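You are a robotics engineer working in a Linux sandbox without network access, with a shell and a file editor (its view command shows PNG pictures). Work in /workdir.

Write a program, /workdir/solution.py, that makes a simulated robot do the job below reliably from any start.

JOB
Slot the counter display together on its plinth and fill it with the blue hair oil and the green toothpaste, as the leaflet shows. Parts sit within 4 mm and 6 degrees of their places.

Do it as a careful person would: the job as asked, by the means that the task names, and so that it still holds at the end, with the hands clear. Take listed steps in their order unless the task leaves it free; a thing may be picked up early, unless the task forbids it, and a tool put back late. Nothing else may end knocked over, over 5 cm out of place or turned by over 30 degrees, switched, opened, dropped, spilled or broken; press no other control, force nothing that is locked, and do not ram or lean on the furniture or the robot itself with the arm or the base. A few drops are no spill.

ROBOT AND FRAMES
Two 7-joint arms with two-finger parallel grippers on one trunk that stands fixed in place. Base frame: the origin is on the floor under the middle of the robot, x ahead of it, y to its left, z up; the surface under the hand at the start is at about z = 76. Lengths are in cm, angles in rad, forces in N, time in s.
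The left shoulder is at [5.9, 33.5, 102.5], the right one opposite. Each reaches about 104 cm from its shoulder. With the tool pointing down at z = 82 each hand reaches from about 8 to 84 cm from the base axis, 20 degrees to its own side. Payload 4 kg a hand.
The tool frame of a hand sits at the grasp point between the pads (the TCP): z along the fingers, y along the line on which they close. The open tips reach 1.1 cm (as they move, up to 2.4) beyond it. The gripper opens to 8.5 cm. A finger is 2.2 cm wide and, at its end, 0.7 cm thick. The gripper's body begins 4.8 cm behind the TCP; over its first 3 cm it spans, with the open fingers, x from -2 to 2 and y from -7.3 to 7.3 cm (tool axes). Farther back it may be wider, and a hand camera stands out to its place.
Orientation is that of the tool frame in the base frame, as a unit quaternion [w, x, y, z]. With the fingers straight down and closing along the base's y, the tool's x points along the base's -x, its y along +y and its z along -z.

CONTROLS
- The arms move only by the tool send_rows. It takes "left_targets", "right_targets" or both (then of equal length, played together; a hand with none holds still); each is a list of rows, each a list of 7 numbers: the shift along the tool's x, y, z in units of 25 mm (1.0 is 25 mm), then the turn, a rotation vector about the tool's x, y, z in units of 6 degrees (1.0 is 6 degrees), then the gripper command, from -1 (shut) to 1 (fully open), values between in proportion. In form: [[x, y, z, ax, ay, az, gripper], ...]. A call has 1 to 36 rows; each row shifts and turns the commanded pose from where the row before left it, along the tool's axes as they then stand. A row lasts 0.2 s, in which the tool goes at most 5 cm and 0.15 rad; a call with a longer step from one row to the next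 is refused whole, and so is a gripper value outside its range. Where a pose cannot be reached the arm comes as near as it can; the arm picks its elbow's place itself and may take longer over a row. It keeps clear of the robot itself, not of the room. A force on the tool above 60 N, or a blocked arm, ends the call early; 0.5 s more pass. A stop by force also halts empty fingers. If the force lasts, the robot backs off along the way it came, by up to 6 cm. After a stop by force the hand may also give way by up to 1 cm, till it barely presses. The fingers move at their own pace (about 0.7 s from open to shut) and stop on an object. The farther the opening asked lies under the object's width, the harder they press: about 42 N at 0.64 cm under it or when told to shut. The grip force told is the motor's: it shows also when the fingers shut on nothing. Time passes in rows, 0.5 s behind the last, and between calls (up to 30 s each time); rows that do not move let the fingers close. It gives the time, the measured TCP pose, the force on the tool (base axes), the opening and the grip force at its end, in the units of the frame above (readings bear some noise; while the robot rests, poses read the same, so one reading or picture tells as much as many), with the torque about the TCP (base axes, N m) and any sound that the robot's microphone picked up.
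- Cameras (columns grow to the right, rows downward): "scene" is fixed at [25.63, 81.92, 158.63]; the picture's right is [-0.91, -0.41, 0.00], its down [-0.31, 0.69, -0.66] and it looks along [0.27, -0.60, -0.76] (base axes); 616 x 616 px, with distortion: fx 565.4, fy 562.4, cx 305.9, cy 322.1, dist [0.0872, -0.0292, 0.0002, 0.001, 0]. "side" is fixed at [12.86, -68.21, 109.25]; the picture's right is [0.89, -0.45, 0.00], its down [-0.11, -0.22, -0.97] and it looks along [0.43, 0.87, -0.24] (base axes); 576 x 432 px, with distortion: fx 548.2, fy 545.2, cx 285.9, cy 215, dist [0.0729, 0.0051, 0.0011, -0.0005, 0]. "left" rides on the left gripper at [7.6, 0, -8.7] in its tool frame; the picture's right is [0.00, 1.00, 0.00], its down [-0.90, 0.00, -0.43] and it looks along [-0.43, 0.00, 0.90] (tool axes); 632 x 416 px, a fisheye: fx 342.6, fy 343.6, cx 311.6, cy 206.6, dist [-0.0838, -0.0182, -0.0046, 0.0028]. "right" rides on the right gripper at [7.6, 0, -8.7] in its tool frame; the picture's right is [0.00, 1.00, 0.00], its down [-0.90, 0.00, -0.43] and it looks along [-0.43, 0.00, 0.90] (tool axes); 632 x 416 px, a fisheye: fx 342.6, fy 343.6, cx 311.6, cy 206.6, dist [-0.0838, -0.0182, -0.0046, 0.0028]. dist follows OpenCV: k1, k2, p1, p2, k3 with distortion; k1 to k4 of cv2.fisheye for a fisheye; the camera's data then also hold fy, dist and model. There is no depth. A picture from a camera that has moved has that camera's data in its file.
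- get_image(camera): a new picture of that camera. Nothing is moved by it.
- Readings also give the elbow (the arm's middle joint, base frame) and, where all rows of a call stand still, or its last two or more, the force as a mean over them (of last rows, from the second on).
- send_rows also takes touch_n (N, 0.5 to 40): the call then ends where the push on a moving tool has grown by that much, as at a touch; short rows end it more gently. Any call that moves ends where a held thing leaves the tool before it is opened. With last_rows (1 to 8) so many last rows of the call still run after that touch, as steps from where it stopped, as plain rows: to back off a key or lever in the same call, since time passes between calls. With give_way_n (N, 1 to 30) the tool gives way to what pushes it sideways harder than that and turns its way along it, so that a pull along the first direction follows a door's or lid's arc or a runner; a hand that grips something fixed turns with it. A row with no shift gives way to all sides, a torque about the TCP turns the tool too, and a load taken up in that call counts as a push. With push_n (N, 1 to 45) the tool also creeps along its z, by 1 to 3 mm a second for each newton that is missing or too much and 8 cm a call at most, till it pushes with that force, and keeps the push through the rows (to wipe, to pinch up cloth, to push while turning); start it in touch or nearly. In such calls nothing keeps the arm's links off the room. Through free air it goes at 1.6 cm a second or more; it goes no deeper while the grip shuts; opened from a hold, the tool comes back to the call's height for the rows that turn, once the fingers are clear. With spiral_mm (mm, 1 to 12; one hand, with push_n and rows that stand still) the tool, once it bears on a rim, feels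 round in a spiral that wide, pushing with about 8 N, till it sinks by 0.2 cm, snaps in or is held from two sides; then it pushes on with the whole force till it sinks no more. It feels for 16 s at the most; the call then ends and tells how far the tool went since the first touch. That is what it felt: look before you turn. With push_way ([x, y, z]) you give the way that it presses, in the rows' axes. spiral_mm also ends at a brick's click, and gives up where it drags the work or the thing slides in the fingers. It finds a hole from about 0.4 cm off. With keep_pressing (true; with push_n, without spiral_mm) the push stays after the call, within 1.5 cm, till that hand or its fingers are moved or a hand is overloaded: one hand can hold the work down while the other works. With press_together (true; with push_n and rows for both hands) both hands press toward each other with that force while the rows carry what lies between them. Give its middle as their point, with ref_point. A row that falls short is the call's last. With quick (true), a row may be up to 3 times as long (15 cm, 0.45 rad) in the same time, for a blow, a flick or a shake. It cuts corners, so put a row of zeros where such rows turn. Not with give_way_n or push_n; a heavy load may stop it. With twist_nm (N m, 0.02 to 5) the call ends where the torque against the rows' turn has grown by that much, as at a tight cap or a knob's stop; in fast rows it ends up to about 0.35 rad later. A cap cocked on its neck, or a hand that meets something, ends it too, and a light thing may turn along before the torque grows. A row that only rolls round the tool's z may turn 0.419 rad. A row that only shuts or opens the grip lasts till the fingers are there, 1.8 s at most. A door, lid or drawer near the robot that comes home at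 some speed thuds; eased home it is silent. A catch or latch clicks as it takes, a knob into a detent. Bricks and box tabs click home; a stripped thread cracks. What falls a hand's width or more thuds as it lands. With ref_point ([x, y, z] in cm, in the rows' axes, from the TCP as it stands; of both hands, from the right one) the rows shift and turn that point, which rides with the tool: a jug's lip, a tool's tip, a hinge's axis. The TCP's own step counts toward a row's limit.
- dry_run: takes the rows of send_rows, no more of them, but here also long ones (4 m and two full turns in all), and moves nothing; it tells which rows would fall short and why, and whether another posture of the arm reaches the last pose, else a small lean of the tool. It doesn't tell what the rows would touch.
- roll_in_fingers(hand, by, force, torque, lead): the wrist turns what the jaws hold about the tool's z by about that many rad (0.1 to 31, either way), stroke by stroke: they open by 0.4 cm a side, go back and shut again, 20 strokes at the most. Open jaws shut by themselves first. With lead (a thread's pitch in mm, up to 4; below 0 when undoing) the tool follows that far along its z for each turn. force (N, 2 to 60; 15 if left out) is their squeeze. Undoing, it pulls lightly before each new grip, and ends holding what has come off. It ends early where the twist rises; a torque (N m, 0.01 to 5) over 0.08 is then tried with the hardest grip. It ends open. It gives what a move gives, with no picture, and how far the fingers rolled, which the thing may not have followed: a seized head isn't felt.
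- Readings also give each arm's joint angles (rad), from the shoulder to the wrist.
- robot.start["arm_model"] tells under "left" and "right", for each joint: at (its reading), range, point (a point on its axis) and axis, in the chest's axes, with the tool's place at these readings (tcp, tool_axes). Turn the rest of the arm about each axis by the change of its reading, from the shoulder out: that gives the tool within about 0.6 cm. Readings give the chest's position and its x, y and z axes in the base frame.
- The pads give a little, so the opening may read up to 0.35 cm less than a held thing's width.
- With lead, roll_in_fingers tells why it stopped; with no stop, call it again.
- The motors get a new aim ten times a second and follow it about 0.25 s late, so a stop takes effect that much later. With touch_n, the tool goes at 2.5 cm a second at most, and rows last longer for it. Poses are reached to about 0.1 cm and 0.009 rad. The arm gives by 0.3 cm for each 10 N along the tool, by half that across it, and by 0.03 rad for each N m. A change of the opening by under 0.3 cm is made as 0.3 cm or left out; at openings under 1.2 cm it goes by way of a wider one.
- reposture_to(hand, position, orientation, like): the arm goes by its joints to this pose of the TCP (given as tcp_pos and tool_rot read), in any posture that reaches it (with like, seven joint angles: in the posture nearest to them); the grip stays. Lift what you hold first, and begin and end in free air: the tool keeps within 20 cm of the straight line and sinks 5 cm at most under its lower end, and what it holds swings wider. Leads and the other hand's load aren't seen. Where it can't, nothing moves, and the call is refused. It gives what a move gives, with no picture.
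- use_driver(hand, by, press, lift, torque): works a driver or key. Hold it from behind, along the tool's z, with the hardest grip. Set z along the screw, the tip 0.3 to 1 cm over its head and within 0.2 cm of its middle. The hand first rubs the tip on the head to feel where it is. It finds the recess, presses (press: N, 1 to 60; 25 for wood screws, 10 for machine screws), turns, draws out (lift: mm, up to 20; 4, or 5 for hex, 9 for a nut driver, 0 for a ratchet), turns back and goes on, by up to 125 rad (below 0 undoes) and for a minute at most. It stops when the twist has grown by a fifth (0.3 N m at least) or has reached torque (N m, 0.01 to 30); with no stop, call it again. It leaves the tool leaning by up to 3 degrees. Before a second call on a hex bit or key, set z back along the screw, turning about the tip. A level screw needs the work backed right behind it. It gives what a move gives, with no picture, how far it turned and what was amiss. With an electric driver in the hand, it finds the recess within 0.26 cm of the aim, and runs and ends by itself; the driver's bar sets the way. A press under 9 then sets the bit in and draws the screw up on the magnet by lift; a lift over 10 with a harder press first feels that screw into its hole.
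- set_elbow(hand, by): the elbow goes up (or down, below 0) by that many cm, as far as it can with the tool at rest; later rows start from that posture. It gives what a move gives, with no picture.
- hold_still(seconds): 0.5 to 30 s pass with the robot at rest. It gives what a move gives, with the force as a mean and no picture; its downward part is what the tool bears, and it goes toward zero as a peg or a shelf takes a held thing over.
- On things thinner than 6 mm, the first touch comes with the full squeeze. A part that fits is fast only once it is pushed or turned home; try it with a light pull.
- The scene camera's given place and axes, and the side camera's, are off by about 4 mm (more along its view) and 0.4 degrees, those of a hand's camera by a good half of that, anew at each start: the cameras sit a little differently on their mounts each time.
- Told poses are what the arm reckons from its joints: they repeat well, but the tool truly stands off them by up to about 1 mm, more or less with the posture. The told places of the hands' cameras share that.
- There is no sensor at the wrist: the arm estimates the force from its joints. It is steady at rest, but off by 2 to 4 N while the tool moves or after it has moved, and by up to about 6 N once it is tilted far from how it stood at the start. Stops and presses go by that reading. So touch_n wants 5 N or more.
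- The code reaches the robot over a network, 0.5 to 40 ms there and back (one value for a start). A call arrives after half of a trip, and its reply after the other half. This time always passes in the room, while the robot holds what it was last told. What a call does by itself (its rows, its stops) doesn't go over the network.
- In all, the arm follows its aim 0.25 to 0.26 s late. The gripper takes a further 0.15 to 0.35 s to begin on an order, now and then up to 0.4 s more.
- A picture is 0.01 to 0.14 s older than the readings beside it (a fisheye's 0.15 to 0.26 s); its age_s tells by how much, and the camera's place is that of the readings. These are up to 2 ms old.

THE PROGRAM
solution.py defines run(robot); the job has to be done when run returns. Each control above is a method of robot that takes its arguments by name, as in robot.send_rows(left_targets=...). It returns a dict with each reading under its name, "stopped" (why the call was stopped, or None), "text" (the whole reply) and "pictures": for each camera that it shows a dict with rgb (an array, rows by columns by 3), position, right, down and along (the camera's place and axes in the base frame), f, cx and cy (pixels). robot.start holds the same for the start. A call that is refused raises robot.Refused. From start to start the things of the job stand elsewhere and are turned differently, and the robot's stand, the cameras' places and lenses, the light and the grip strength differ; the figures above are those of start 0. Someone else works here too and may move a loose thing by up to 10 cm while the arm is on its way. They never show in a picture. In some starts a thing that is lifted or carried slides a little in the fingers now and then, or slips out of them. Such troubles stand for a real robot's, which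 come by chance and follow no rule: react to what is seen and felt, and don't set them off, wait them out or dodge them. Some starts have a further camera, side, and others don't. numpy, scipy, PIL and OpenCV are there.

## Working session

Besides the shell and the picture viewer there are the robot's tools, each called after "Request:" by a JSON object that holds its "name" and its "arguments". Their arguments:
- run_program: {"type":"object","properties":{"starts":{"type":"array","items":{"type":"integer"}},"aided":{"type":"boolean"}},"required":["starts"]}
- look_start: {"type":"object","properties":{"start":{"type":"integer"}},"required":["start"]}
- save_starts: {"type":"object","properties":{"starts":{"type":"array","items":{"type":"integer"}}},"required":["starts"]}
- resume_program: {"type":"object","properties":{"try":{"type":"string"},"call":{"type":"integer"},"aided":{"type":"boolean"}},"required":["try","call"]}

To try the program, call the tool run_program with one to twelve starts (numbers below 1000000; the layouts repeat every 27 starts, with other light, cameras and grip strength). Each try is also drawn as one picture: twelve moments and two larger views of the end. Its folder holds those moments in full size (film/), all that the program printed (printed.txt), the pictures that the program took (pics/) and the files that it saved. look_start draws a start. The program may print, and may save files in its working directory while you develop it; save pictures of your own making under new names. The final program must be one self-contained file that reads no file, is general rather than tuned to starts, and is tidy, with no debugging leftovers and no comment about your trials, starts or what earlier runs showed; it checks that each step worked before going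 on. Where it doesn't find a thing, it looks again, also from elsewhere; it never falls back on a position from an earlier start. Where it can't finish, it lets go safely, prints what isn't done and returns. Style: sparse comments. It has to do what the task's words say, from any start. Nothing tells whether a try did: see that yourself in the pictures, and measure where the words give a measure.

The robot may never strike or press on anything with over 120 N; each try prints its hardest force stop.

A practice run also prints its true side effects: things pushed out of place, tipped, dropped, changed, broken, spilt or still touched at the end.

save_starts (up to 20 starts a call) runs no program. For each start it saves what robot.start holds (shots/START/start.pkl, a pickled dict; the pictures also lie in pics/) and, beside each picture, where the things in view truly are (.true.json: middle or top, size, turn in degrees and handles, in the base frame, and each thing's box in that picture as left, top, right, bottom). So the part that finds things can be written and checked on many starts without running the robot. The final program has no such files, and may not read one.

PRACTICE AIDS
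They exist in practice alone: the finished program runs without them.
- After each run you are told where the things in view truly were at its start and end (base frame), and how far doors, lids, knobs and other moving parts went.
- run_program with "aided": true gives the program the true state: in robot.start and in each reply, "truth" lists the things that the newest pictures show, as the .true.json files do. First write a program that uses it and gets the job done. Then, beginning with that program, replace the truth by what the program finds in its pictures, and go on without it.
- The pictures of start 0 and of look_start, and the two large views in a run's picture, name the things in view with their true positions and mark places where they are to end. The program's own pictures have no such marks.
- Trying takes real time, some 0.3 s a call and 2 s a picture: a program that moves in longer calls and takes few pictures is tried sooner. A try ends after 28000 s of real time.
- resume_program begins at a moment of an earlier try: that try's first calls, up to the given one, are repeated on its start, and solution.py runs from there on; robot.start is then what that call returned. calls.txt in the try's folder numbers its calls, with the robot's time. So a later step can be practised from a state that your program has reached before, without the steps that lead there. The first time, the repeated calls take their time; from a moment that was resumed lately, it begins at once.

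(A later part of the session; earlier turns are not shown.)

```bash
cd /workdir && sed -n 1,330p src/h_job.py
```

```text
# ---------------------------------------------------------------- getting about and looking

Hold = namedtuple("Hold", "hand thing grasp")
PARKED = {"left": pose((43, 55, 111), aimed(0.95)), "right": pose((45, -51, 111), aimed(-0.85))}


def view_pose(target, yaw, tilt, distance):
    R = aimed(yaw * DEG, tilt * DEG)
    return pose(target - R @ (LENS + distance * np.array([-0.28, 0, 0.96])), R)


class Worker:
    def __init__(self, robot):
        self.robot, self.arms, self.table, self.hold = robot, Arms(robot), Table(), None
        self.fixed = [name for name in robot.start["pictures"] if name not in HANDS]
        self.mounts = {name: Unknown(np.eye(4), np.repeat([0.25, 0.005], 3)) for name in HANDS}
        self.mounts.update({name: Unknown(np.eye(4), [0.5, 0.5, 1, 0.009, 0.009, 0.009]) for name in self.fixed})

    def carry(self):
        if self.hold:
            hand, thing, grasp = self.hold
            thing.T = self.arms.tool(hand) @ inv(grasp.T)
            if not self.arms.holds(hand):
                self.hold = None
                self.arms.jaw[hand] = grasp.open
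                self.arms.line(hand, shifted(self.arms.aim[hand], 6 * Z), 1.0)
                raise Trouble(f"the {thing.name} slipped out of the fingers", thing)

    def route(self, hand, goal):
        """A way to the goal that keeps the hand and its load clear of everything, and that the arm can follow."""
        arms, without = self.arms, []
        start = arms.aim[hand]
        points = np.vstack([hand_points(width) for width in {round(arms.width(hand), 1), round(max(arms.width(hand), arms.jaw[hand]), 1)}])
        if self.hold and self.hold.hand == hand:
            points, without = np.vstack([points, apply(inv(self.hold.grasp.T), self.hold.thing.shape.hull)]), [self.hold.thing]
        obstacles = self.table.obstacles(*without, also=arm_boxes(arms.now, other_hand(hand)))
        ends = [(T[:3, 3], obstacles.gap(apply(T, points))) for T in (start, goal)]
        if ends[1][1] < 0 or strain(hand, goal) > 1.12:
            return None

        def clear(T, least=-np.inf):
            wanted = min(2.5, *(gap - 0.3 + 0.15 * max(np.linalg.norm(T[:2, 3] - p[:2]) - 0.5, 0) for p, gap in ends))
            return obstacles.gap(apply(eased(hand, T), points), 2.6) >= max(wanted, least)

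        turn = turn_between(hand, start, arms.wound(hand), goal)
        top = max(start[2, 3], goal[2, 3])
        for turn in (turn, turn - np.copysign(2 * np.pi, turn)):
            refused = 0
            for z in (0, *(top + np.array([0, 3, 6, 9, 13, 17, 22, 28]))):
                a, b = (shifted(T, max(z - T[2, 3], 0) * Z) for T in (start, goal))
                if (refused < 2 and all(clear(T, 0.8) for T in [a, *glide(a, b, turn, 1.5)])
                        and all(map(clear, glide(start, a, step=1.5) + glide(b, goal, step=1.5)))):
                    marks = [eased(hand, T) for T in glide(start, a, step=2) + glide(a, b, turn) + glide(b, goal, step=2)]
                    poses = [T for A, B in zip([start, *marks], [*marks, goal]) for T in glide(A, B, step=3.1, angle=0.135)]
                    if arms.reaches(hand, poses):
                        return poses
                    refused += 1
        return None

    def travel(self, hand, goal):
        poses = self.route(hand, goal)
        stopped = self.arms.follow(hand, poses) if poses else "no clear way"
        note("travel", hand, goal[:3, 3], stopped) if stopped else None
        self.carry()
        if poses and (self.arms.now["stopped"] or self.arms.presses(hand)):
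            self.arms.line(hand, shifted(self.arms.tool(hand), 5 * Z), 1.0)
            raise Trouble(f"something is in the way of the {hand} hand", self.table.plinth)
        return not stopped

    def park(self, hand):
        arms, goal = self.arms, PARKED[hand]
        there = apart(arms.tool(hand), goal)[0] < 2 or self.travel(hand, goal)
        if arms.twisted(hand) and (there or self.travel(hand, eased(hand, shifted(arms.aim[hand], (118 - arms.aim[hand][2, 3]) * Z)))):
            arms.untwist(hand, goal)
            self.carry()

    def views(self, *cameras):
        self.arms.rest()
        self.carry()
        return [View(name, self.robot.get_image(camera=name)["pictures"][name], self.mounts[name], self.arms.now) for name in cameras]

    def open_wide(self, hand, goal):
        """Goes there with the fingers out of the camera's way, if there is room for that."""
        if self.arms.twisted(hand):
            self.park(hand)
        for self.arms.jaw[hand] in (8.5, self.arms.jaw[hand], 2.5):
            if self.travel(hand, goal):
                return True
        self.arms.jaw[hand] = self.arms.width(hand)
        return False

    def view_from(self, hand, T):
        return self.views(hand) if self.open_wide(hand, T) else []

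    def viewpoints(self, hands, target, tilts, distances):
        obstacles = self.table.obstacles()
        for hand, yaw, tilt, distance in itertools.product(hands, range(-180, 180, 15), tilts, distances):
            T = view_pose(target, yaw, tilt, distance)
            if strain(hand, T) < 0.7 and elbow_ahead(hand, T) > 0.05 and T[0, 3] > 24 and obstacles.gap(apply(T, hand_points(8.5)), 3.1) > 3:
                yield hand, T, apply(T, LENS)

    def view_from_best(self, options):
        for _, hand, T in sorted(options, key=lambda option: -option[0])[:30:2]:
            self.park(other_hand(hand))
            if self.open_wide(hand, T):
                return self.views(hand)
        return []

    def look_at(self, target, views):
        """One more view of the target, from where little hides it and it has not been seen yet."""
        sights = [unit(target - view.T[:3, 3]) for view in views if view.close_to(target)]
        obstacles, marks, options = self.table.obstacles(), target + lattice([box(-4, 4, -4, 4, 0, 2)], 2), []
        for hand, T, eye in self.viewpoints(HANDS, target, (-12, 5, 20), (31,)):
            fresh = min([0.7] + [np.linalg.norm(unit(target - eye) - sight) for sight in sights])
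            effort = abs(wind(hand, T) - self.arms.wound(hand)) + apart(self.arms.aim[hand], T)[0] / 25
            options.append((fresh * (1.2 - obstacles.hide(eye, marks).mean()) - 0.03 * effort, hand, T))
        return self.view_from_best(options)

    def surround(self, target, views, count):
        for _ in range(count - sum(view.close_to(target) for view in views)):
            views += self.look_at(target, views)

    def watch(self, way=0 * Z):
        """Sets the free hand's camera to see the held part from its side, after it has gone that way; gives the cameras to use."""
        worker, thing, _ = self.hold
        boxes, middle = arm_boxes(self.arms.now, worker), thing.middle + way
        arm, others = Boxes(boxes + moved(pose(way), boxes)), self.table.obstacles(thing)
        marks, options = apply(thing.T, thing.shape.hull) + way, []
        for hand, T, eye in self.viewpoints([other_hand(worker)], middle, (20, 35), (28, 36, 46)):
            shown = 1 - (arm.hide(eye, marks) | others.hide(eye, marks)).mean()
            across = abs(unit(middle - eye) @ self.arms.tool(worker)[:3, 1])
            if arm.gap(apply(T, hand_points(8.5)), 8) > 7:
                options.append((shown * min(across, 0.65) * 50 / (np.linalg.norm(middle - eye) + 20), hand, T))
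        for worth, hand, T in sorted(options, key=lambda option: -option[0])[:8]:
            if self.travel(hand, T):
                note("watch", worth)
                return [hand] + self.fixed * int(worth < 0.25)
        return self.fixed

    def survey(self):
        table, start = self.table, self.robot.start
        views, missing = [View(name, picture, self.mounts[name], start) for name, picture in start["pictures"].items()], table.kits
        for x, y, yaw, tilt in ((33, 0, 0, 0.2), (50, 8, 0.5, 0), (42, -8, 1.2, 0)):
            views += self.view_from("right", pose((x + 8, -16 - y, 110), aimed(-yaw, tilt)))
            views += self.view_from("left", pose((x, 38 + y, 110), aimed(yaw + 0.1, tilt)))
            missing = [kit for kit in missing if not table.find_kit(kit, views)]
            if not missing:
                break
        else:
            raise Trouble("could not find the " + " or the ".join(kit.name for kit in missing))
        table.find_clutter(views)
        if table.plinth.T[:3, 1] @ [1, 0.5, 0] < 0:
            table.kits[0].put(table.plinth.T @ HALF_TURN)
        for hand, kit, side in (("right", table.kits[1], -1), ("left", table.kits[0], 1)):
            for yaw, tilt, distance in ((0, 15, 27), (90, -5, 33), (180, -20, 25), (270, 0, 30)):
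                views += self.view_from(hand, view_pose(kit.stand.T[:3, 3] + 2 * Z, side * yaw, tilt, distance))
            self.park(hand)
        table.calibrate(views, self.mounts.values())
        table.find_clutter(views)

    def orient(self, carton, before, views):
        """Tells which way round a carton lies: as before if it has hardly turned, or else by its print."""
        carton.T = min(lookalikes(carton.T), key=lambda T: apart(before, T)[1])
        if apart(before, carton.T)[1] < 25 * DEG and carton.T[2, 2] > 0.9:
            return
        obstacles = self.table.obstacles(carton)
        for face in sorted(lookalikes(carton.T)[:4], key=lambda T: T[2, 1]):
            if self.table.read_print(carton, views):
                break
            marks = apply(face, [(0, -1.2, z) for z in (2, 4, 7, 9)])
            options = [(facing(face, eye) * (not obstacles.hide(eye, marks).any()), hand, T)
                       for hand, T, eye in self.viewpoints(HANDS, carton.middle, (-12, 5, 20, 35), (22, 28))]
            views += self.view_from_best([option for option in options if option[0] > 0.02])
        self.table.read_print(carton, views)
        self.table.trial(carton, carton.T, views)

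    def still_in_kit(self, thing, views):
        table, kit = self.table, self.table.homes[thing][0]
        if thing not in kit.members:
            return False
        self.surround(thing.middle, views, 3)
        if not table.confirm(kit.things, views, NUDGED, cameras=sags(views)):
            if not (table.find_kit(kit, views) and table.confirm(kit.things, views, NUDGED, cameras=sags(views))):
                return False
        if not table.confirm([thing], views, SEATED):
            return False
        table.enter(thing)
        return True

    def locate(self, thing, views):
        """Looks for a part from side after side, first close to where it was."""
        if self.still_in_kit(thing, views):
            return
        table, before, near = self.table, thing.T, thing.middle
        target = np.r_[near[:2], TABLE + 3]
        elsewhere = sorted((np.array([x, y, TABLE + 6]) for x in (42, 62) for y in (-25, 0, 25, 50)), key=lambda p: np.linalg.norm(p - near))
        thing.T, looks = None, 0
        table.enter(thing)
        while elsewhere and looks < 6:
            views += self.look_at(target, views)
            self.surround(target, views, 2)
            scan = Scan(views, table.scene + table.clutter)
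            target = scan.spot(thing.shape.colour, near)
            note("spot", target)
            if target is None:
                target = elsewhere.pop(0)
                continue
            looks += 1
            if looks > 1 and table.find_loose(thing, scan, target) > 0.76 - 0.04 * looks:
                if thing.shape is CARTON:
                    self.orient(thing, before, views)
                thing.T = rested(thing.shape, thing.T)
                return table.enter(thing)
            thing.T = None
        thing.T = before
        raise Trouble(f"could not find the {thing.name}", thing)

    def review(self, views):
        """Checks the display and each part in it."""
        table = self.table
        self.surround(table.plinth.middle + 4 * Z, views, 3)
        if not (table.confirm(table.display, views, NUDGED, cameras=sags(views)) or table.find_display(views)):
            raise Trouble("could not find the display", table.plinth)
        for thing in list(table.placed)[::-1]:
            loaded = any(thing in table.bearers(other.shape) for other in table.placed)
            if not (loaded or table.confirm([thing], views, SEATED) and table.sits(thing, table.placed[thing])):
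                self.locate(thing, views)


# ---------------------------------------------------------------- the job

# a part's spread between the pads, along the tool's axes and about its x and y
FIRM, SLID = (0.06, 0.07, 0.05, 0.012, 0.015), (0.4, 0.08, 0.4, 0.015, 0.08)


def feelers(shape):
    """For each attempt, the shifts along and across the display and the twists with which a part feels its way in."""
    def around(*steps):
        return [0 * X] + [sign * step for step in steps for sign in (1, -1)]

    if shape is CARTON:           # it swings in the light grip at each touch, and has to be measured again
        return [[aside] for aside in [0 * X] + around(0.16 * X, 0.16 * Y)]
    if shape in (YELLOW, RED):
        return 4 * [around(0.1 * X, 0.2 * X, 0.3 * X)]
    return 2 * [around(0.16 * X, 0.16 * Y), around(*[7 * DEG * Z] * (shape is BOTTLE), 0.2 * (X + Y), 0.2 * (X - Y))]


class Job(Worker):
    passes = 0

    def plans(self, thing):
        """Ways to take a part, each with a way to set it; then those after which the other hand has to take over."""
        table, grasps = self.table, GRASPS[thing.shape]
        slots, direct = table.free_slots(thing.shape), picks(table, thing, [grasp for grasp in grasps if grasp.seats])
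        for slot in slots:
            goals = puts(table, thing, slot, dict.fromkeys(pick.grasp for pick in direct))
            yield [(pick.cost + put.cost + 0.15 * abs(wind(pick.hand, pick.T) - wind(pick.hand, put.T)), pick, put)
                   for pick in direct for put in goals if pick[1:3] == put[1:3]]
        goals = puts(table, thing, slots[0], grasps)
        for ways in (partial(picks, grasps=grasps), leaning_picks):
            yield [(pick.cost + 2 * relay, pick, None) for pick in ways(table, thing)[:50]
                   for relay, _ in itertools.islice(takers(pick.hand, pick.grasp, goals), 1)]

    def choose(self, things, vary):
        table = self.table
        side = 1 if things[0].shape is PANEL else -1
        for thing in sorted(things, key=lambda thing: (thing in table.homes[thing][0].members, side * thing.T[1, 3])):
            for plans in self.plans(thing):
                for cost, pick, put in sorted(plans, key=lambda plan: plan[0] + vary * table.rng.random())[:8]:
                    hand, above = pick.hand, shifted(pick.T, 5.5 * upward(pick.T))
                    self.park(other_hand(hand))
                    onward = [pick.T, above]
                    if put:
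                        over = shifted(put.T, (DEPTH[thing.shape] + 3) * Z)
                        onward += glide(above, over, turn_between(hand, above, wind(hand, above), over), 8, 0.4) + [put.T]
                    self.arms.jaw[hand] = pick.grasp.open
                    there = self.route(hand, above)
                    note("plan", thing.name, hand, put and put.slot, cost, pick.grasp.contact, pick.grasp.T[:3, 2], wind(hand, pick.T) / DEG, bool(there))
                    if there and self.arms.reaches(hand, there[::-6][::-1] + onward):
                        return thing, pick
        self.drag(things[0])
        raise Trouble(f"no arm can bring the {things[0].name} to its place", things[0])

    def drag(self, thing):
        arms = self.arms
        for (_, hand, _, T, *_), shift in drags(self.table, thing):
            self.park(other_hand(hand))
            arms.grip(hand, 0)
            if self.travel(hand, shifted(T, 3 * Z)):
                arms.line(hand, shifted(T, -0.5 * Z), 0.3, touch_n=6)
                start = arms.aim[hand]
                arms.follow(hand, [start] * 7 + glide(start, shifted(start, shift), step=0.6), push_n=8, push_way=(-T[2, :3]).tolist())
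                note("dragged", hand, shift, arms.force(hand), arms.now["stopped"])
                arms.line(hand, shifted(arms.tool(hand), 5 * Z), 1.0)
                thing.T = shifted(thing.T, shift)
                return

    def take(self, hand, thing, grasp, way, roll=0.0):
        """Closes a hand on a part, coming from that way; gives the grasp as it turned out."""
        arms, T = self.arms, thing.T @ grasp.T
        arms.grip(hand, grasp.open)
        stopped = (arms.line(hand, shifted(T, 4 * way)) or arms.line(hand, T, 0.5, touch_n=10)
                   or arms.trim(hand, T, np.zeros((1, 3)), 0.08))
        note("before grip", stopped, offset(T, arms.tool(hand)), thing=thing)
        if not stopped or apart(arms.tool(hand), T)[0] < 0.35:
            arms.grip(hand, grasp.shut)
            arms.rest()
            note("gripped", arms.width(hand), arms.now[hand + "_grasp_force"], arms.force(hand), thing=thing)
            if arms.holds(hand) and -0.37 < arms.width(hand) - grasp.width < 0.3 + abs(roll):
                return grasp.at(grasp.T @ nudge(offset(T, arms.tool(hand)) * [1, 0, 1, 0, 1, 0]))
            arms.grip(hand, grasp.open)
        arms.line(hand, shifted(T, 5.5 * way), 1.0)
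        raise Trouble(f"the fingers did not get hold of the {thing.name}", None if self.hold else thing)

    def fetch(self, things, vary):
        table, arms = self.table, self.arms
        thing, (_, hand, grasp, T, _, turn) = self.choose(things, vary)
        if not self.open_wide(hand, shifted(T, 5.5 * upward(T))):
            raise Trouble(f"the {hand} hand did not get to the {thing.name}", thing)
        views, kit = self.views(hand), table.homes[thing][0]
        at_home = thing in kit.members
        if not (table.confirm(kit.things if at_home else [thing], views, [0.3, 0.3, 0.05, 0.002, 0.002, 0.015 if at_home else 0.05], pose(thing.middle))
                and table.confirm([thing], views, SEATED, pose(thing.middle))):
            raise Trouble(f"the {thing.name} is not where it was", thing)
        out = 0 * Z if at_home else way_out(table, thing)
        note("way out", out, rotvec(turn)[2] / DEG) if not at_home else None
        thing.T = thing.T @ turn
        self.hold = Hold(hand, thing, self.take(hand, thing, grasp, upward(T), rotvec(turn)[2]))
```

```bash
cd /workdir && sed -n 330,620p src/h_job.py
```

```text
        self.hold = Hold(hand, thing, self.take(hand, thing, grasp, upward(T), rotvec(turn)[2]))
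        kit.members.pop(thing, None)
        start, free = arms.aim[hand], shifted(arms.aim[hand], out)
        stopped = arms.follow(hand, glide(start, free, step=0.7) + glide(free, shifted(free, 6.5 * Z), step=0.7), touch_n=20)
        self.carry()
        if stopped and apart(arms.tool(hand), free)[0] < 3.2:
            arms.line(hand, start, 0.7)
            self.release()
            raise Trouble(f"could not lift the {thing.name}", thing)
        self.check_lift()

    def check_lift(self):
        """Sees how the part has come up. If it seems to have slid far, the free hand takes a closer look."""
        hand, thing, _ = hold = self.hold
        hull = apply(thing.T, thing.shape.hull)
        views = self.views(hand, *self.fixed)
        firm = self.measure_load(views) and np.abs(apply(thing.T, thing.shape.hull) - hull).max() < 1
        self.hold = hold
        self.carry()
        note("lifted", firm)
        if not firm:
            self.find_load(views + self.views(*set(self.watch()) - set(self.fixed)))
            self.park(other_hand(hand))

    def release(self):
        (hand, _, grasp), self.hold = self.hold, None
        self.arms.grip(hand, grasp.loose)
        self.arms.line(hand, shifted(self.arms.aim[hand], 5.5 * upward(self.arms.aim[hand])), 0.8)

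    def measure_load(self, views):
        """Finds the part in the fingers, where it may have slid; false if it is not seen there."""
        hand, thing, grasp = self.hold
        tool, before, hinge = self.arms.tool(hand), thing.T, grasp.hinge @ grasp.T[:3, :3]
        pads = tool @ pose((0, 0, tip(grasp.width) - 1.2), rot(np.arctan2(hinge[0], hinge[2]) * Y))

        def fit(spread, favour, x=0, z=0, angle=0, twist=0, along=0):
            slid = pads @ nudge(np.array([x, 0, z, 0, angle, 0]))
            thing.T = slid @ inv(pads) @ before @ pose(along * X, rot(twist * Z))
            load = self.table.fit([thing], views, np.r_[spread, 1.5 * spread[4] if hinge.any() else 0.012], slid)
            backing = (load.backing[::2].mean() + load.backing[::2].min()) / 2
            if not favour:        # among so many poses, one will always fit fairly well by chance
                backing = backing * ramp(load.shown, 0, 60) - 0.1 * ramp(backing, 0.8, 0.6) * ramp(load.shown, 200, 60)
            return backing - 0.3 * self.table.overlap(thing) + favour, thing.T

        fits = [fit(FIRM, 0.13), fit(SLID, 0.1)]
        if max(worth for worth, _ in fits) < 0.86:
            fits += [fit(SLID, 0, *start) for start in itertools.product((-0.8, 0.8), (-1.2, 0, 1.2, 2.4), np.arange(-36, 37, 12) * DEG)]
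            fits += [fit(SLID, 0.05, twist=twist) for twist in grasp.twists(self.arms.width(hand))]
            fits += [fit(SLID, 0, along=along) for along in range(-8, 9) if thing.shape in (YELLOW, RED)]
        if max(worth for worth, _ in fits) < 0.55:
            fits += [fit(SLID, 0, *start) for start in itertools.product((-3, -1.5, 0, 1.5, 3), (0, 1.5, 3, 4.5), np.arange(-75, 76, 15) * DEG)]
        best, thing.T = max(fits, key=lambda fit: fit[0])
        note("load", offset(pads, thing.T @ inv(before) @ pads), [w for w, _ in fits[:2]], [max(w for w, _ in fits[2:])] if fits[2:] else "", thing=thing, views=views)
        if best > 0.45:
            self.hold = Hold(hand, thing, grasp.at(inv(thing.T) @ tool))
        self.carry()
        return best > 0.45

    def find_load(self, views):
        if not self.measure_load(views):
            raise Trouble(f"lost sight of the {self.hold.thing.name} in the fingers", self.hold.thing)

    def inspect(self, cameras):
        """Measures the display and the held part, as the working hand sees them."""
        table, (hand, thing, _) = self.table, self.hold
        views = self.views(hand, *cameras)
        for sag in sags(views[1:]):
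            sag.spread = sag.spread * 2
        if not table.confirm(table.display, views, NUDGED, cameras=sags(views[1:])):
            if not table.find_display(views + self.views(*set(self.fixed) - set(cameras))):
                raise Trouble("the display is not where it was", table.plinth)
        self.find_load(views)
        bearers = [Body([b], [0.06, 0.06, 0.02, 0.002, 0.01 if b.shape is PANEL else 0.002, 0.006]) for b in table.bearers(thing.shape)]
        if bearers:
            settle(bearers, views, table.scene)
            note("bearers", [(offset(b.expected, b.T), b.support) for b in bearers])

    def lower(self, top, bottom):
        """Takes the held part from over its seat down till it touches; gives its height there."""
        arms, (hand, thing, grasp) = self.arms, self.hold
        foot = apply(inv(grasp.T), [thing.shape.lo, thing.shape.hi * [1, 1, 0]])
        arms.line(hand, top, 0.5)
        arms.trim(hand, top, foot)
        self.carry()
        near = shifted(bottom, 0.35 * Z)
        way = near[:3, 3] - top[:3, 3]
        start, drop = arms.aim[hand], -way[2]
        steps = [d for d in np.r_[np.arange(0.12, 1, 0.12), np.arange(1.1, drop, 0.3)] if d < drop] + [drop]
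        if not arms.follow(hand, [shifted(start, way * d / drop) for d in steps], touch_n=7):
            if drop > 3:
                arms.trim(hand, near, foot)
            if not arms.presses(hand):
                arms.line(hand, shifted(arms.aim[hand], -2 * Z), 0.1, touch_n=6)
        self.carry()
        return arms.tool(hand)[2, 3] - bottom[2, 3]

    def insert(self, slot, flip):
        table, arms = self.table, self.arms
        hand, thing, _ = self.hold
        shape, depth = thing.shape, DEPTH[thing.shape]

        def tool_at(height, x=0, y=0, twist=0):
            return table.seat(shape, slot) @ pose((x, y, height), rot(twist * Z)) @ flip @ self.hold.grasp.T

        def feel_in(asides):
            height, play = depth, np.r_[table.play(shape, slot), 0]
            for aside in asides:
                height = self.lower(tool_at(height + 0.4, *aside), tool_at(0, *(0.6 * aside + play)))
                note("down", aside, height, arms.force(hand), thing=thing)
                if height < max(0.4, (depth - 1) / 2):
                    if shape in (CARTON, BOTTLE):      # the touch tells their height better than the pictures do
                        self.hold = Hold(hand, thing, self.hold.grasp.at(shifted(self.hold.grasp.T, height * Z)))
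                    self.inspect(cameras)
                    note("seated?", offset(table.seat(shape, slot) @ flip, thing.T))
                    return table.sits(thing, slot, 1.15)
            return False

        forward = -{YELLOW: 1.8, RED: 1.0}.get(shape, 0)
        obstacles, planned = table.obstacles(thing), tool_at(0)
        hull = apply(table.seat(shape, slot), shape.hull + forward * Y)
        heights = sorted(depth + np.array([3, 4.5, 6.5, 8.5]), key=lambda h: -obstacles.gap(hull + h * Z, 1.95))
        if not any(self.travel(hand, tool_at(height, y=forward)) for height in heights):
            raise Trouble(f"the {hand} hand did not get to the display", thing)
        cameras = self.watch(tool_at(depth + 0.7)[:3, 3] - arms.aim[hand][:3, 3])
        for asides in feelers(shape):
            self.inspect(cameras)
            distance, angle = apart(planned, tool_at(0))
            if distance > 1.2 or angle > 5 * DEG:
                return
            level = tool_at(depth + 0.7)
            over = shifted(level, max(arms.aim[hand][2, 3] - level[2, 3] - 1.5, 0) * Z)
            touched = arms.follow(hand, glide(arms.aim[hand], over, step=0.5) + glide(over, level, step=0.5), touch_n=10)
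            self.carry()
            note("entry", touched, thing=thing)
            if not touched:
                self.inspect(cameras)
                if feel_in(asides):
                    return self.leave(slot, cameras)
            arms.line(hand, shifted(arms.aim[hand], max(level[2, 3] - arms.aim[hand][2, 3] + 1, 1.5) * Z), 0.5)
        raise Trouble(f"the {thing.name} does not go in", thing)

    def leave(self, slot, cameras):
        table = self.table
        hand, thing, _ = self.hold
        self.release()
        thing.T = pose((*thing.T[:2, 3], table.seat(thing.shape, slot)[2, 3]), rot(heading(thing.T[:3, 0]) * Z))
        table.placed[thing] = slot
        if not (table.confirm([thing], self.views(hand, *cameras), [0.07, 0.07, 0.02, 0.003, 0.005, 0.008]) and table.sits(thing, slot)):
            raise Trouble(f"the {thing.name} did not stay in its place", thing)
        note("PLACED", thing.name, slot, thing=thing)

    def hand_over(self, goals):
        table, arms = self.table, self.arms
        giver, thing, grasp = self.hold
        hand, obstacles = other_hand(giver), table.obstacles(thing)
        for _, taker in itertools.islice(takers(giver, grasp, goals), 8):
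            options = []
            for T in meetings(table, giver, grasp, taker):
                poses = {giver: T @ grasp.T, hand: T @ taker.T @ pose(-6 * Z)}
                points = np.vstack([apply(T, thing.shape.hull), *(apply(P, hand_points(8.5)) for P in poses.values())])
                if all(P[2, 2] < -0.3 and strain(h, P) < 0.7 for h, P in poses.items()) and obstacles.gap(points) > 3:
                    options.append((len(options) / 10 + sum(3 * ramp(abs(wind(h, P) - 165 * DEG), 150 * DEG, 180 * DEG) for h, P in poses.items()), poses))
            for _, poses in sorted(options, key=lambda option: option[0])[:3]:
                self.park(hand)
                note("meet", hand, taker.contact, taker.T[:3, 2], taker.seats, poses[giver][:3, 3], poses[giver][:3, 2], poses[hand][:3, 2])
                if not (self.travel(giver, poses[giver]) and self.open_wide(hand, poses[hand])):
                    continue
                views = self.views(hand, giver, *self.fixed)
                self.find_load(views)
                table.confirm([thing], views, np.repeat([0.1, 0.01], 3), pose(thing.middle), sags(views[1:]))
                T = thing.T @ taker.T
                distance, angle = apart(poses[hand] @ pose(6 * Z), T)
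                if distance > 1.5 or angle > 8 * DEG or distance > 0.5 and not self.hold.grasp.leaves_room(taker):
                    return self.park(hand)
                if arms.reaches(hand, glide(arms.aim[hand], T)):
                    self.hold = Hold(hand, thing, self.take(hand, thing, taker, -T[:3, 2]))
                    arms.grip(giver, grasp.open)
                    arms.line(giver, arms.aim[giver] @ pose(-7 * Z), 1.0)
                    return self.park(giver)
        raise Trouble(f"the hands cannot pass the {thing.name} on", thing)

    def deliver(self):
        """Sets the held part into the display, or passes it to the other hand if this grasp cannot."""
        table, arms = self.table, self.arms
        hand, thing, grasp = self.hold
        slots = table.free_slots(thing.shape)
        for slot in slots:
            for put in sorted(puts(table, thing, slot, [grasp], 0.2), key=lambda put: put.cost + 0.15 * abs(wind(hand, put.T) - arms.wound(hand))):
                over = shifted(put.T, (DEPTH[thing.shape] + 3) * Z)
                way = glide(arms.aim[hand], over, turn_between(hand, arms.aim[hand], arms.wound(hand), over))
                if put.hand == hand and arms.reaches(hand, way + [put.T]):
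                    return self.insert(slot, put.flip)
        self.hand_over(puts(table, thing, slots[0], GRASPS[thing.shape]))

    def set_down(self):
        """Puts a held plate back into its stand if it can, and anything else on the freest spot of the table."""
        table, arms = self.table, self.arms
        margin = 0 if self.measure_load(self.views(self.hold.hand, *self.watch())) else 9
        hand, thing, grasp = self.hold
        shape, (kit, place) = thing.shape, table.homes[thing]
        flat = levelled(shape, pose(rotation=rot(-lean_and_yaw(arms.aim[hand])[0]) @ thing.T[:3, :3]) @ pose(-shape.middle))
        hull, obstacles = apply(flat, shape.hull), table.obstacles(thing)
        spots = table.rng.dirichlet([0.5] * len(table.kits), 200) @ [k.stand.T[:3, 3] for k in table.kits] - hull[:, 2].min() * Z
        goals = [kit.stand.T @ place @ flip for flip in flips(shape) if grasp.seats and shape not in (CARTON, BOTTLE) and not margin]
        goals += [shifted(flat, spot) for spot in sorted(spots, key=lambda spot: -obstacles.gap(hull + spot + 3 * Z))[:30:3]]
        self.park(other_hand(hand))
        arms.line(hand, shifted(arms.aim[hand], margin * Z))
        any(self.travel(hand, shifted(goal @ grasp.T, (5 + margin) * Z)) for goal in goals)
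        height = apply(thing.T, shape.hull)[:, 2].min() - TABLE
        arms.line(hand, shifted(arms.aim[hand], -(height + 0.3) * Z), 0.25, touch_n=6)
        self.carry()
        self.release()

    def recover(self, thing):
        table = self.table
        doubts = [thing]
        if self.hold:
            doubts.append(self.hold.thing)
            self.set_down()
        for hand in HANDS:
            self.park(hand)
        views = self.views(*self.fixed)
        for thing in set(doubts) - {table.plinth}:
            self.locate(thing, views)
        self.review(views)

    def step(self, vary):
        for hand in filter(self.arms.twisted, HANDS):
            self.park(hand)
        if not self.hold:
            self.passes = 0
            return self.fetch(self.table.next_step(), vary)
        self.passes += 1
        if self.passes > 7:
            raise Trouble(f"could not bring the {self.hold.thing.name} to its place", self.hold.thing)
        self.deliver()

    def work(self):
        table, doubt, last, spent = self.table, None, None, np.zeros(len(self.table.parts) + 1)
        self.survey()
        while spent.max() < 36:
            spent[len(table.placed)] += 1
            try:
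                if doubt:
                    self.recover(doubt)
                    doubt = None
                elif table.next_step():
                    self.step(0.1 * max(spent[len(table.placed)] - 8, 0))
                else:
                    self.recover(table.plinth)
                    if not table.next_step():
                        return
            except (Trouble, ValueError, self.robot.Refused) as trouble:
                note("TROUBLE", trouble)
                spent[len(table.placed)] += 2
                doubt = getattr(trouble, "thing", None) or doubt or (table.plinth if str(trouble) == last else None)
                last = str(trouble)
        raise Trouble("too many setbacks")

    def finish(self):
        steps = [self.set_down] * bool(self.hold) + [partial(self.park, hand) for hand in HANDS]
        for step in steps:
            try:
                step()
            except (Trouble, self.robot.Refused) as trouble:
                print(trouble)


def run(robot):
    job = Job(robot)
    try:
        job.work()
    except Exception as trouble:
        note("STOP", trouble)
        missing = [thing.name for thing in job.table.parts if thing not in job.table.placed]
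        print(f"Stopped: {trouble}. Not in place: {', '.join(missing) or 'nothing'}.")
    job.finish()
```

```bash
cd /workdir && cat dev/hook.py && cat dev/replay.py && cat dev/lg.py && ls runs/029* && ls runs/029*/* | head -40
```

```text
# ======== development logging
import pickle as _pk, time as _tm, traceback as _tb
np.set_printoptions(precision=3, suppress=True, linewidth=250)
_TN={'display plinth':PLINTH,'blue side panel':PANEL,'red shelf':RED,'yellow shelf':YELLOW,'header card':HEADER,'blue hair oil bottle':BOTTLE,'green toothpaste carton':CARTON}
import re as _re
def _fmt(x):
    if isinstance(x,(float,np.floating)): return f'{x:.2f}'.replace('0.','.',int(abs(x)<1))
    if isinstance(x,np.ndarray) and x.shape==(6,): return '<'+' '.join(map(_fmt,x[:3]))+'|'+' '.join(f'{v/DEG:.1f}' for v in x[3:])+'>'
    if isinstance(x,(list,tuple,np.ndarray)): return '['+' '.join(map(_fmt,x))+']'
    x=_re.sub('; the commanded pose now.*','',str(x))
    return _re.sub(r'stopped in row (\d+) \((\w+) hand\): the force on the tool changed by as much as was asked',r'touch@\1',x)
class _Spy:
    def __init__(s,r):
        s.r=r; s.start=r.start; s.Refused=r.Refused; s.calls=[('start',{},s.strip(r.start))]; s.truth=r.start.get('truth') or []; s.n=0; s.clock=0
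        s.f=open('log.txt','w'); s.t0=_tm.time(); s.pics=0; s.first=list(s.truth); s.last=s.truth
    def strip(s,d):
        d=dict(d); d['pictures']={k:{a:b for a,b in v.items() if a!='rgb'} for k,v in d.get('pictures',{}).items()}; return d
    def log(s,*a):
        print(f'[{s.n} t{s.clock:.0f} p{s.pics}]',*map(_fmt,a),file=s.f,flush=True)
    def __getattr__(s,name):
        def call(**k):
            try: d=getattr(s.r,name)(**k)
            except s.r.Refused as e:
                s.log('REFUSED',name,str(e)[:200]); s.calls.append((name,k,None)); raise
            s.n+=1; s.pics+=name=='get_image'; s.clock=d.get('clock',s.clock); s.calls.append((name,k,s.strip(d)))
            if d.get('truth'): s.truth=d['truth']
            if d.get('stopped') and 'as was asked' not in d['stopped']: s.log('STOPPED',name,d['stopped'])
            if name=='dry_run' and 'short' in d['text']: s.log('dry',d['text'][:170])
            for key in d:
                if 'sound' in key or 'heard' in key: s.log('SOUND',d[key])
            return d
        return call
_J=[None]; _TR=[]
def _true(thing):
    tr=_J[0].robot.truth
    if isinstance(tr,dict): tr=tr['things']
    c=[t for t in tr if _TN.get(t['name']) is thing.shape]
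    return min(c,key=lambda t:np.linalg.norm(t['centre']-thing.middle)) if c and thing.T is not None else None
def _vs(thing):
    t=_true(thing)
    if not t: return ''
    return f"| T {' '.join(map(str,t['centre']))} y{t['yaw']:.0f} t{t['tilt']} d{_fmt(thing.middle-t['centre'])} {(heading(thing.T[:3,0])/DEG-t['yaw']+90)%180-90:.1f}"+(f" myt{np.arccos(thing.T[2,2])/DEG:.0f}" if t['tilt']>6 else '')
def note(*a,thing=None,views=None,**_):
    job=_J[0]; job.robot.log(*a,_vs(thing) if thing else ''); tb=job.table
    if a[0]=='calibrated':
        for t in (tb.plinth,tb.panels[0],tb.red,tb.header,tb.cartons[0]): job.robot.log('  ',t.name,_vs(t))
    if a[0] in ('TROUBLE','STOP') and not isinstance(a[1],Trouble): job.robot.log(_tb.format_exc()); print('EXC',_tb.format_exc()[-300:])
    if a[0]=='TROUBLE': print(f'{job.robot.n}:',str(a[1])[:90])
    if a[0] in ('loose','TROUBLE') and 'Replay' not in type(job.robot.r).__name__:
        _pk.dump(dict(T=[t.T for t in tb.scene],clutter=[(t.shape.boxes,t.T) for t in tb.clutter],placed={tb.scene.index(t):s for t,s in tb.placed.items()},
            mounts={n:m.T for n,m in job.mounts.items()},thing=tb.scene.index(thing) if thing else None,spot=a[1] if a[0]=='loose' else None,
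            views=[v.n for v in views or []],hold=job.hold and (job.hold.hand,tb.scene.index(job.hold.thing),job.hold.grasp.T)),open(f'state_{job.robot.n}.pkl','wb'))
        _pk.dump(job.robot.calls,open('calls.pkl','wb'))
    if a[0]=='PLACED': _TR.clear()
    if a[0]=='TROUBLE':
        _TR.append(str(a[1]))
        if _TR.count(_TR[-1])>=3+3*('no arm' in _TR[-1]) and 'slipped' not in _TR[-1]: raise RuntimeError('3 times')
    if 'Replay' in type(job.robot.r).__name__: job.robot.r.on_note(job,job.robot.n,a,thing,views)
_vi=View.__init__
def _view_init(s,*a): _vi(s,*a); s.n=(len(_J[0].robot.calls)-1 if _J[0] else 0,s.name)
View.__init__=_view_init
_ji=Job.__init__
def _job_init(s,robot):
    _ji(s,robot); _J[0]=s
    rng=np.random.default_rng(int(abs(robot.start['left_tcp_pos'][0])*1000+abs(robot.start['pictures']['left']['cx'])*10)+_SEED); follow=s.arms.follow
    todo={t for t in s.table.parts if rng.random()<_DROP.get(t.name.split()[0],0)}
    def dropping(hand,poses,**k):
        if s.hold and s.hold.thing in todo and k.get('touch_n')==20 and rng.random()<.3:
            todo.discard(s.hold.thing); n=int(rng.integers(5,len(poses)+1)); follow(hand,poses[:n],**k); jaw=s.arms.jaw[hand]
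            s.arms.grip(hand,s.hold.grasp.open); follow(hand,poses[n:]); s.arms.grip(hand,jaw); s.arms.rest(); robot.log('FORCED DROP at lift',s.hold.thing.name,n); return None
        if s.hold and s.hold.hand==hand and s.hold.thing in todo and len(poses)>10 and not k:
            todo.discard(s.hold.thing); n=int(rng.integers(1,len(poses)-2)); follow(hand,poses[:n]); jaw=s.arms.jaw[hand]
            s.arms.jaw[hand]=s.hold.grasp.open; follow(hand,poses[n:n+4]); s.arms.grip(hand,jaw); s.arms.rest(); robot.log('FORCED DROP',s.hold.thing.name,n,len(poses)); return 'dropped'
        return follow(hand,poses,**k)
    s.arms.follow=dropping
    def mislead(things):
        tb=s.table
        if rng.random()>=_DROP.get('move',0): return
        ob=tb.obstacles(*things,*([s.hold.thing] if s.hold else [])); pts=lattice([b for t in things for b in t.boxes()],2); c=pose(things[0].T[:3,3])
        for _ in range(200):
            d=np.r_[rng.uniform(3,10)*unit(rng.standard_normal(2)),0,0,0,rng.uniform(-.3,.3)]; M=c@nudge(d)@inv(c)
            if ob.gap(apply(M,pts)+.6*Z)>.5:
                for t in things: t.T=M@t.T
                return robot.log('MISLED',things[0].name,d)
    fetch,deliver,twisted=s.fetch,s.deliver,s.arms.twisted
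    def fetch2(things,vary):
        if 'move' in _DROP: mislead(s.table.homes[things[0]][0].things)
        return fetch(things,vary)
    def deliver2():
        if 'move' in _DROP and s.passes==1: mislead(s.table.display)
        return deliver()
    left={h:_DROP.get('twist',0) for h in HANDS}; untwist=s.arms.untwist
    def twisted2(h): return twisted(h) or left[h]>0 and len(s.table.placed)>=15-4*left[h]
    def untwist2(h,T): left[h]-=1; return untwist(h,T)
    s.fetch,s.deliver,s.arms.twisted,s.arms.untwist=fetch2,deliver2,twisted2,untwist2
Job.__init__=_job_init
def _final():
    job=_J[0]; tb=job.table; p=_true(tb.plinth)
    if not p: return
    P=pose((*p['centre'][:2],TABLE),rot(p['yaw']*DEG*Z))
    if P[:3,0]@tb.plinth.T[:3,0]<0: P=P@HALF_TURN
    out=[]
    for t,slot in tb.placed.items():
        x,y,z={PANEL:(slot*SPAN,0,.6),YELLOW:(0,1.7,7.2),RED:(0,-3.4,5.2),CARTON:(slot*PITCH,1.7,2.2),BOTTLE:(slot*PITCH,-3.4,2.2),HEADER:(0,5.1,13.1)}[t.shape]
        q=_true(t); out.append((np.linalg.norm(apply(P,np.array([x,y,z])+t.shape.middle)-q['centre']),np.hypot((q['yaw']-p['yaw']+90)%180-90,q['tilt'])))
    job.robot.log('FINAL',out); print('placed',len(out),'worst',_fmt(np.max(out,0)) if out else '')
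_run=run
def run(robot):
    spy=_Spy(robot)
    try:
        _run(spy); _final()
    except Exception:
        spy.log(_tb.format_exc()); print('CRASH',_tb.format_exc()[-100:])
    finally:
        spy.log('END real',_tm.time()-spy.t0,'cpu',_tm.process_time(),'rss',__import__('resource').getrusage(0).ru_maxrss//1024)
        if 'Replay' not in type(robot).__name__: _pk.dump(spy.calls,open('calls.pkl','wb'))
exec(open('/workdir/dev/common.py').read())
import os
class Done(Exception): pass
@lru_cache(1)
def loadcalls(run):
    run,_,st=str(run).partition('_')
    run=glob.glob(f'/workdir/runs/{int(run):03d}_start'+(st or '*'))[0]
    calls=pickle.load(open(run+'/calls.pkl','rb'))
    fs=sorted(glob.glob(run+'/pics/*.png'),key=lambda f:int(os.path.basename(f).split('_')[0]))
    by={}
    for f in fs: by.setdefault(os.path.basename(f)[:-4].split('_')[1],[]).append(f)
    for name,k,d in calls:
        for cam,p in (d or {}).get('pictures',{}).items():
            p['file']=by[cam].pop(0); p['rgb']=np.array(Image.open(p['file']).convert('RGB'))
    return calls
class Replay:
    class Refused(Exception): pass
    def __init__(s,run,on_note=None):
        s.calls=loadcalls(run); s.start=s.calls[0][2]; s.i=1; s.on_note=on_note or (lambda *a:None)
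    def __getattr__(s,name):
        def call(**k):
            while s.i<len(s.calls) and s.calls[s.i][0]=='dry_run' and name!='dry_run': s.i+=1
            if s.i>=len(s.calls): raise Done('end')
            n,kk,d=s.calls[s.i]
            if n!=name:
                if name=='dry_run': return {'text':'ok'}
                raise Done(f'diverged at {s.i}: {name} vs {n}')
            s.i+=1
            if d is None: raise s.Refused()
            return d
        return call
def replay(run,on_note=None,quiet=False):
    r=Replay(run); job=Job(r)
    def _note(*a,thing=None,views=None):
        if not quiet: print(r.i-1,*a)
        if on_note: on_note(job,r.i-1,a,thing,views)
    globals()['note']=_note
    try: job.work()
    except (Done,Trouble) as e: print('->',repr(e))
    return job
def allviews(run,job,lo=0,hi=1e9):
    out={}
    for i,(n,k,d) in enumerate(loadcalls(run)):
        if d and 'left_tcp_pos' in d: now=d
        if lo<=i<=hi:
            for cam,p in (d or {}).get('pictures',{}).items(): out[i if i else cam]=View(cam,p,job.mounts[cam],now)
    return out
def state(run,n):
    """Table + views as saved at call n."""
    r,_,st=str(run).partition('_'); d=glob.glob(f'/workdir/runs/{int(r):03d}_start'+(st or '*'))[0]
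    s=pickle.load(open(f'{d}/state_{n}.pkl','rb')); calls=loadcalls(run); tb=Table()
    for t,T in zip(tb.scene,s['T']): t.T=T
    tb.clutter=[Thing('c',Bulk(*b),T) for b,T in s['clutter']]; tb.placed={tb.scene[i]:v for i,v in s['placed'].items()}
    mounts={n:Unknown(T,np.repeat([.25,.005],3)) for n,T in s['mounts'].items()}
    nows=[];num=[];k=0
    for name,_,c in calls:
        if c and 'left_tcp_pos' in c: now=c
        k+=name!='start' and c is not None
        nows.append(now); num.append(k)
    def view(i,cam=None):
        if cam is None: i=num.index(i); cam,=calls[i][2]['pictures']
        v=View(cam,calls[i][2]['pictures'][cam],mounts[cam],nows[i]); v.n=num[i]; v.now=nows[i]; v.truth=calls[i][2].get('truth'); return v
    s.update(tb=tb,view=view,calls=calls,views=[view(*v) for v in s['views']],thing=None if s['thing'] is None else tb.scene[s['thing']],
        pics=[(num[i],*c[2]['pictures']) for i,c in enumerate(calls) if c[0]=='get_image'])
    return s
def things_of(v): return [t for t in (v.truth['things'] if isinstance(v.truth,dict) else v.truth) or [] if t['name'] in NAMES]
#!/usr/bin/env python3
"""lg RUN lo hi [all]: compact log"""
import sys,re,glob
r,_,st=sys.argv[1].partition('_'); lo,hi=map(int,sys.argv[2:4]); full=len(sys.argv)>4
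for l in open(glob.glob(f'/workdir/runs/{int(r):03d}_start{st}')[0]+'/log.txt'):
    m=re.match(r'\[(\d+) t\d+ p\d+\] (.*)',l)
    if not m: print(l.rstrip()[:150]) if lo<=n<=hi and full else None; continue
    n,t=int(m[1]),m[2].strip()
    if not lo<=n<=hi: continue
    if not full:
        if re.match('bearers|watch|seated|before grip None|entry 0|SOUND',t): continue
        if t.startswith('confirm') and float(t.split()[-2])>=.6: continue
    for a,b in (('toothpaste ',''),('hair oil ',''),('(1 is at the shoulder); ',''),('hand would fall short: ',''),('the ',''),('stopped in row','row')): t=t.replace(a,b)
    t=re.sub(r'(?<=\d)\.0+\b','',re.sub(r'(?<!\d)-?\.00','0',t))
    if t.startswith('loose'): t=re.sub(r'\[([. 0-9]{25,})\]',lambda m:'top'+str(sorted(m[1].split())[::-1][:3]).replace("'",''),t)
    t=re.sub(r'row \d+(, \d+)+','rows',t)
    print(n,t[:95 if t.startswith('dry') else 230])
runs/029_start111:
calls.pkl
calls.txt
film
film.png
log.txt
pics
printed.txt
solution.py
state_261.pkl
state_279.pkl
state_517.pkl
state_534.pkl
state_674.pkl
state_691.pkl
state_714.pkl
state_732.pkl
state_748.pkl
state_766.pkl
state_779.pkl
state_797.pkl
state_810.pkl

runs/029_start113:
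calls.pkl
calls.txt
film
film.png
log.txt
pics
printed.txt
solution.py
state_460.pkl
state_478.pkl
state_560.pkl
state_578.pkl
state_905.pkl
state_922.pkl

runs/029_start114:
calls.pkl
calls.txt
film
film.png
log.txt
pics
printed.txt
solution.py
state_274.pkl
state_293.pkl
state_365.pkl
state_383.pkl
state_789.pkl
state_806.pkl
state_825.pkl
state_842.pkl

runs/029_start115:
calls.pkl
calls.txt
film
film.png
log.txt
pics
printed.txt
solution.py
state_498.pkl
state_518.pkl
state_635.pkl
state_652.pkl

runs/029_start116:
calls.pkl
calls.txt
film
film.png
log.txt
pics
printed.txt
solution.py
state_235.pkl
state_252.pkl
state_325.pkl
state_342.pkl
state_441.pkl
state_458.pkl
state_627.pkl
state_645.pkl
state_820.pkl
state_837.pkl

runs/029_start119:
calls.txt
film
film.png
log.txt
pics
printed.txt
solution.py

runs/029_start122:
calls.pkl
calls.txt
film
film.png
log.txt
pics
printed.txt
solution.py
state_208.pkl
state_225.pkl
state_229.pkl
state_233.pkl
state_237.pkl
state_241.pkl
state_258.pkl
state_262.pkl
state_266.pkl
state_270.pkl
state_274.pkl
state_291.pkl
state_295.pkl
state_299.pkl
state_303.pkl
state_307.pkl

runs/029_start124:
calls.txt
film
film.png
log.txt
pics
printed.txt
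solution.py
runs/029_start111/calls.pkl
runs/029_start111/calls.txt
runs/029_start111/film.png
runs/029_start111/log.txt
runs/029_start111/printed.txt
runs/029_start111/solution.py
runs/029_start111/state_261.pkl
runs/029_start111/state_279.pkl
runs/029_start111/state_517.pkl
runs/029_start111/state_534.pkl
runs/029_start111/state_674.pkl
runs/029_start111/state_691.pkl
runs/029_start111/state_714.pkl
runs/029_start111/state_732.pkl
runs/029_start111/state_748.pkl
runs/029_start111/state_766.pkl
runs/029_start111/state_779.pkl
runs/029_start111/state_797.pkl
runs/029_start111/state_810.pkl
runs/029_start113/calls.pkl
runs/029_start113/calls.txt
runs/029_start113/film.png
runs/029_start113/log.txt
runs/029_start113/printed.txt
runs/029_start113/solution.py
runs/029_start113/state_460.pkl
runs/029_start113/state_478.pkl
runs/029_start113/state_560.pkl
runs/029_start113/state_578.pkl
runs/029_start113/state_905.pkl
runs/029_start113/state_922.pkl
runs/029_start114/calls.pkl
runs/029_start114/calls.txt
runs/029_start114/film.png
runs/029_start114/log.txt
runs/029_start114/printed.txt
runs/029_start114/solution.py
runs/029_start114/state_274.pkl
runs/029_start114/state_293.pkl
runs/029_start114/state_365.pkl
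```

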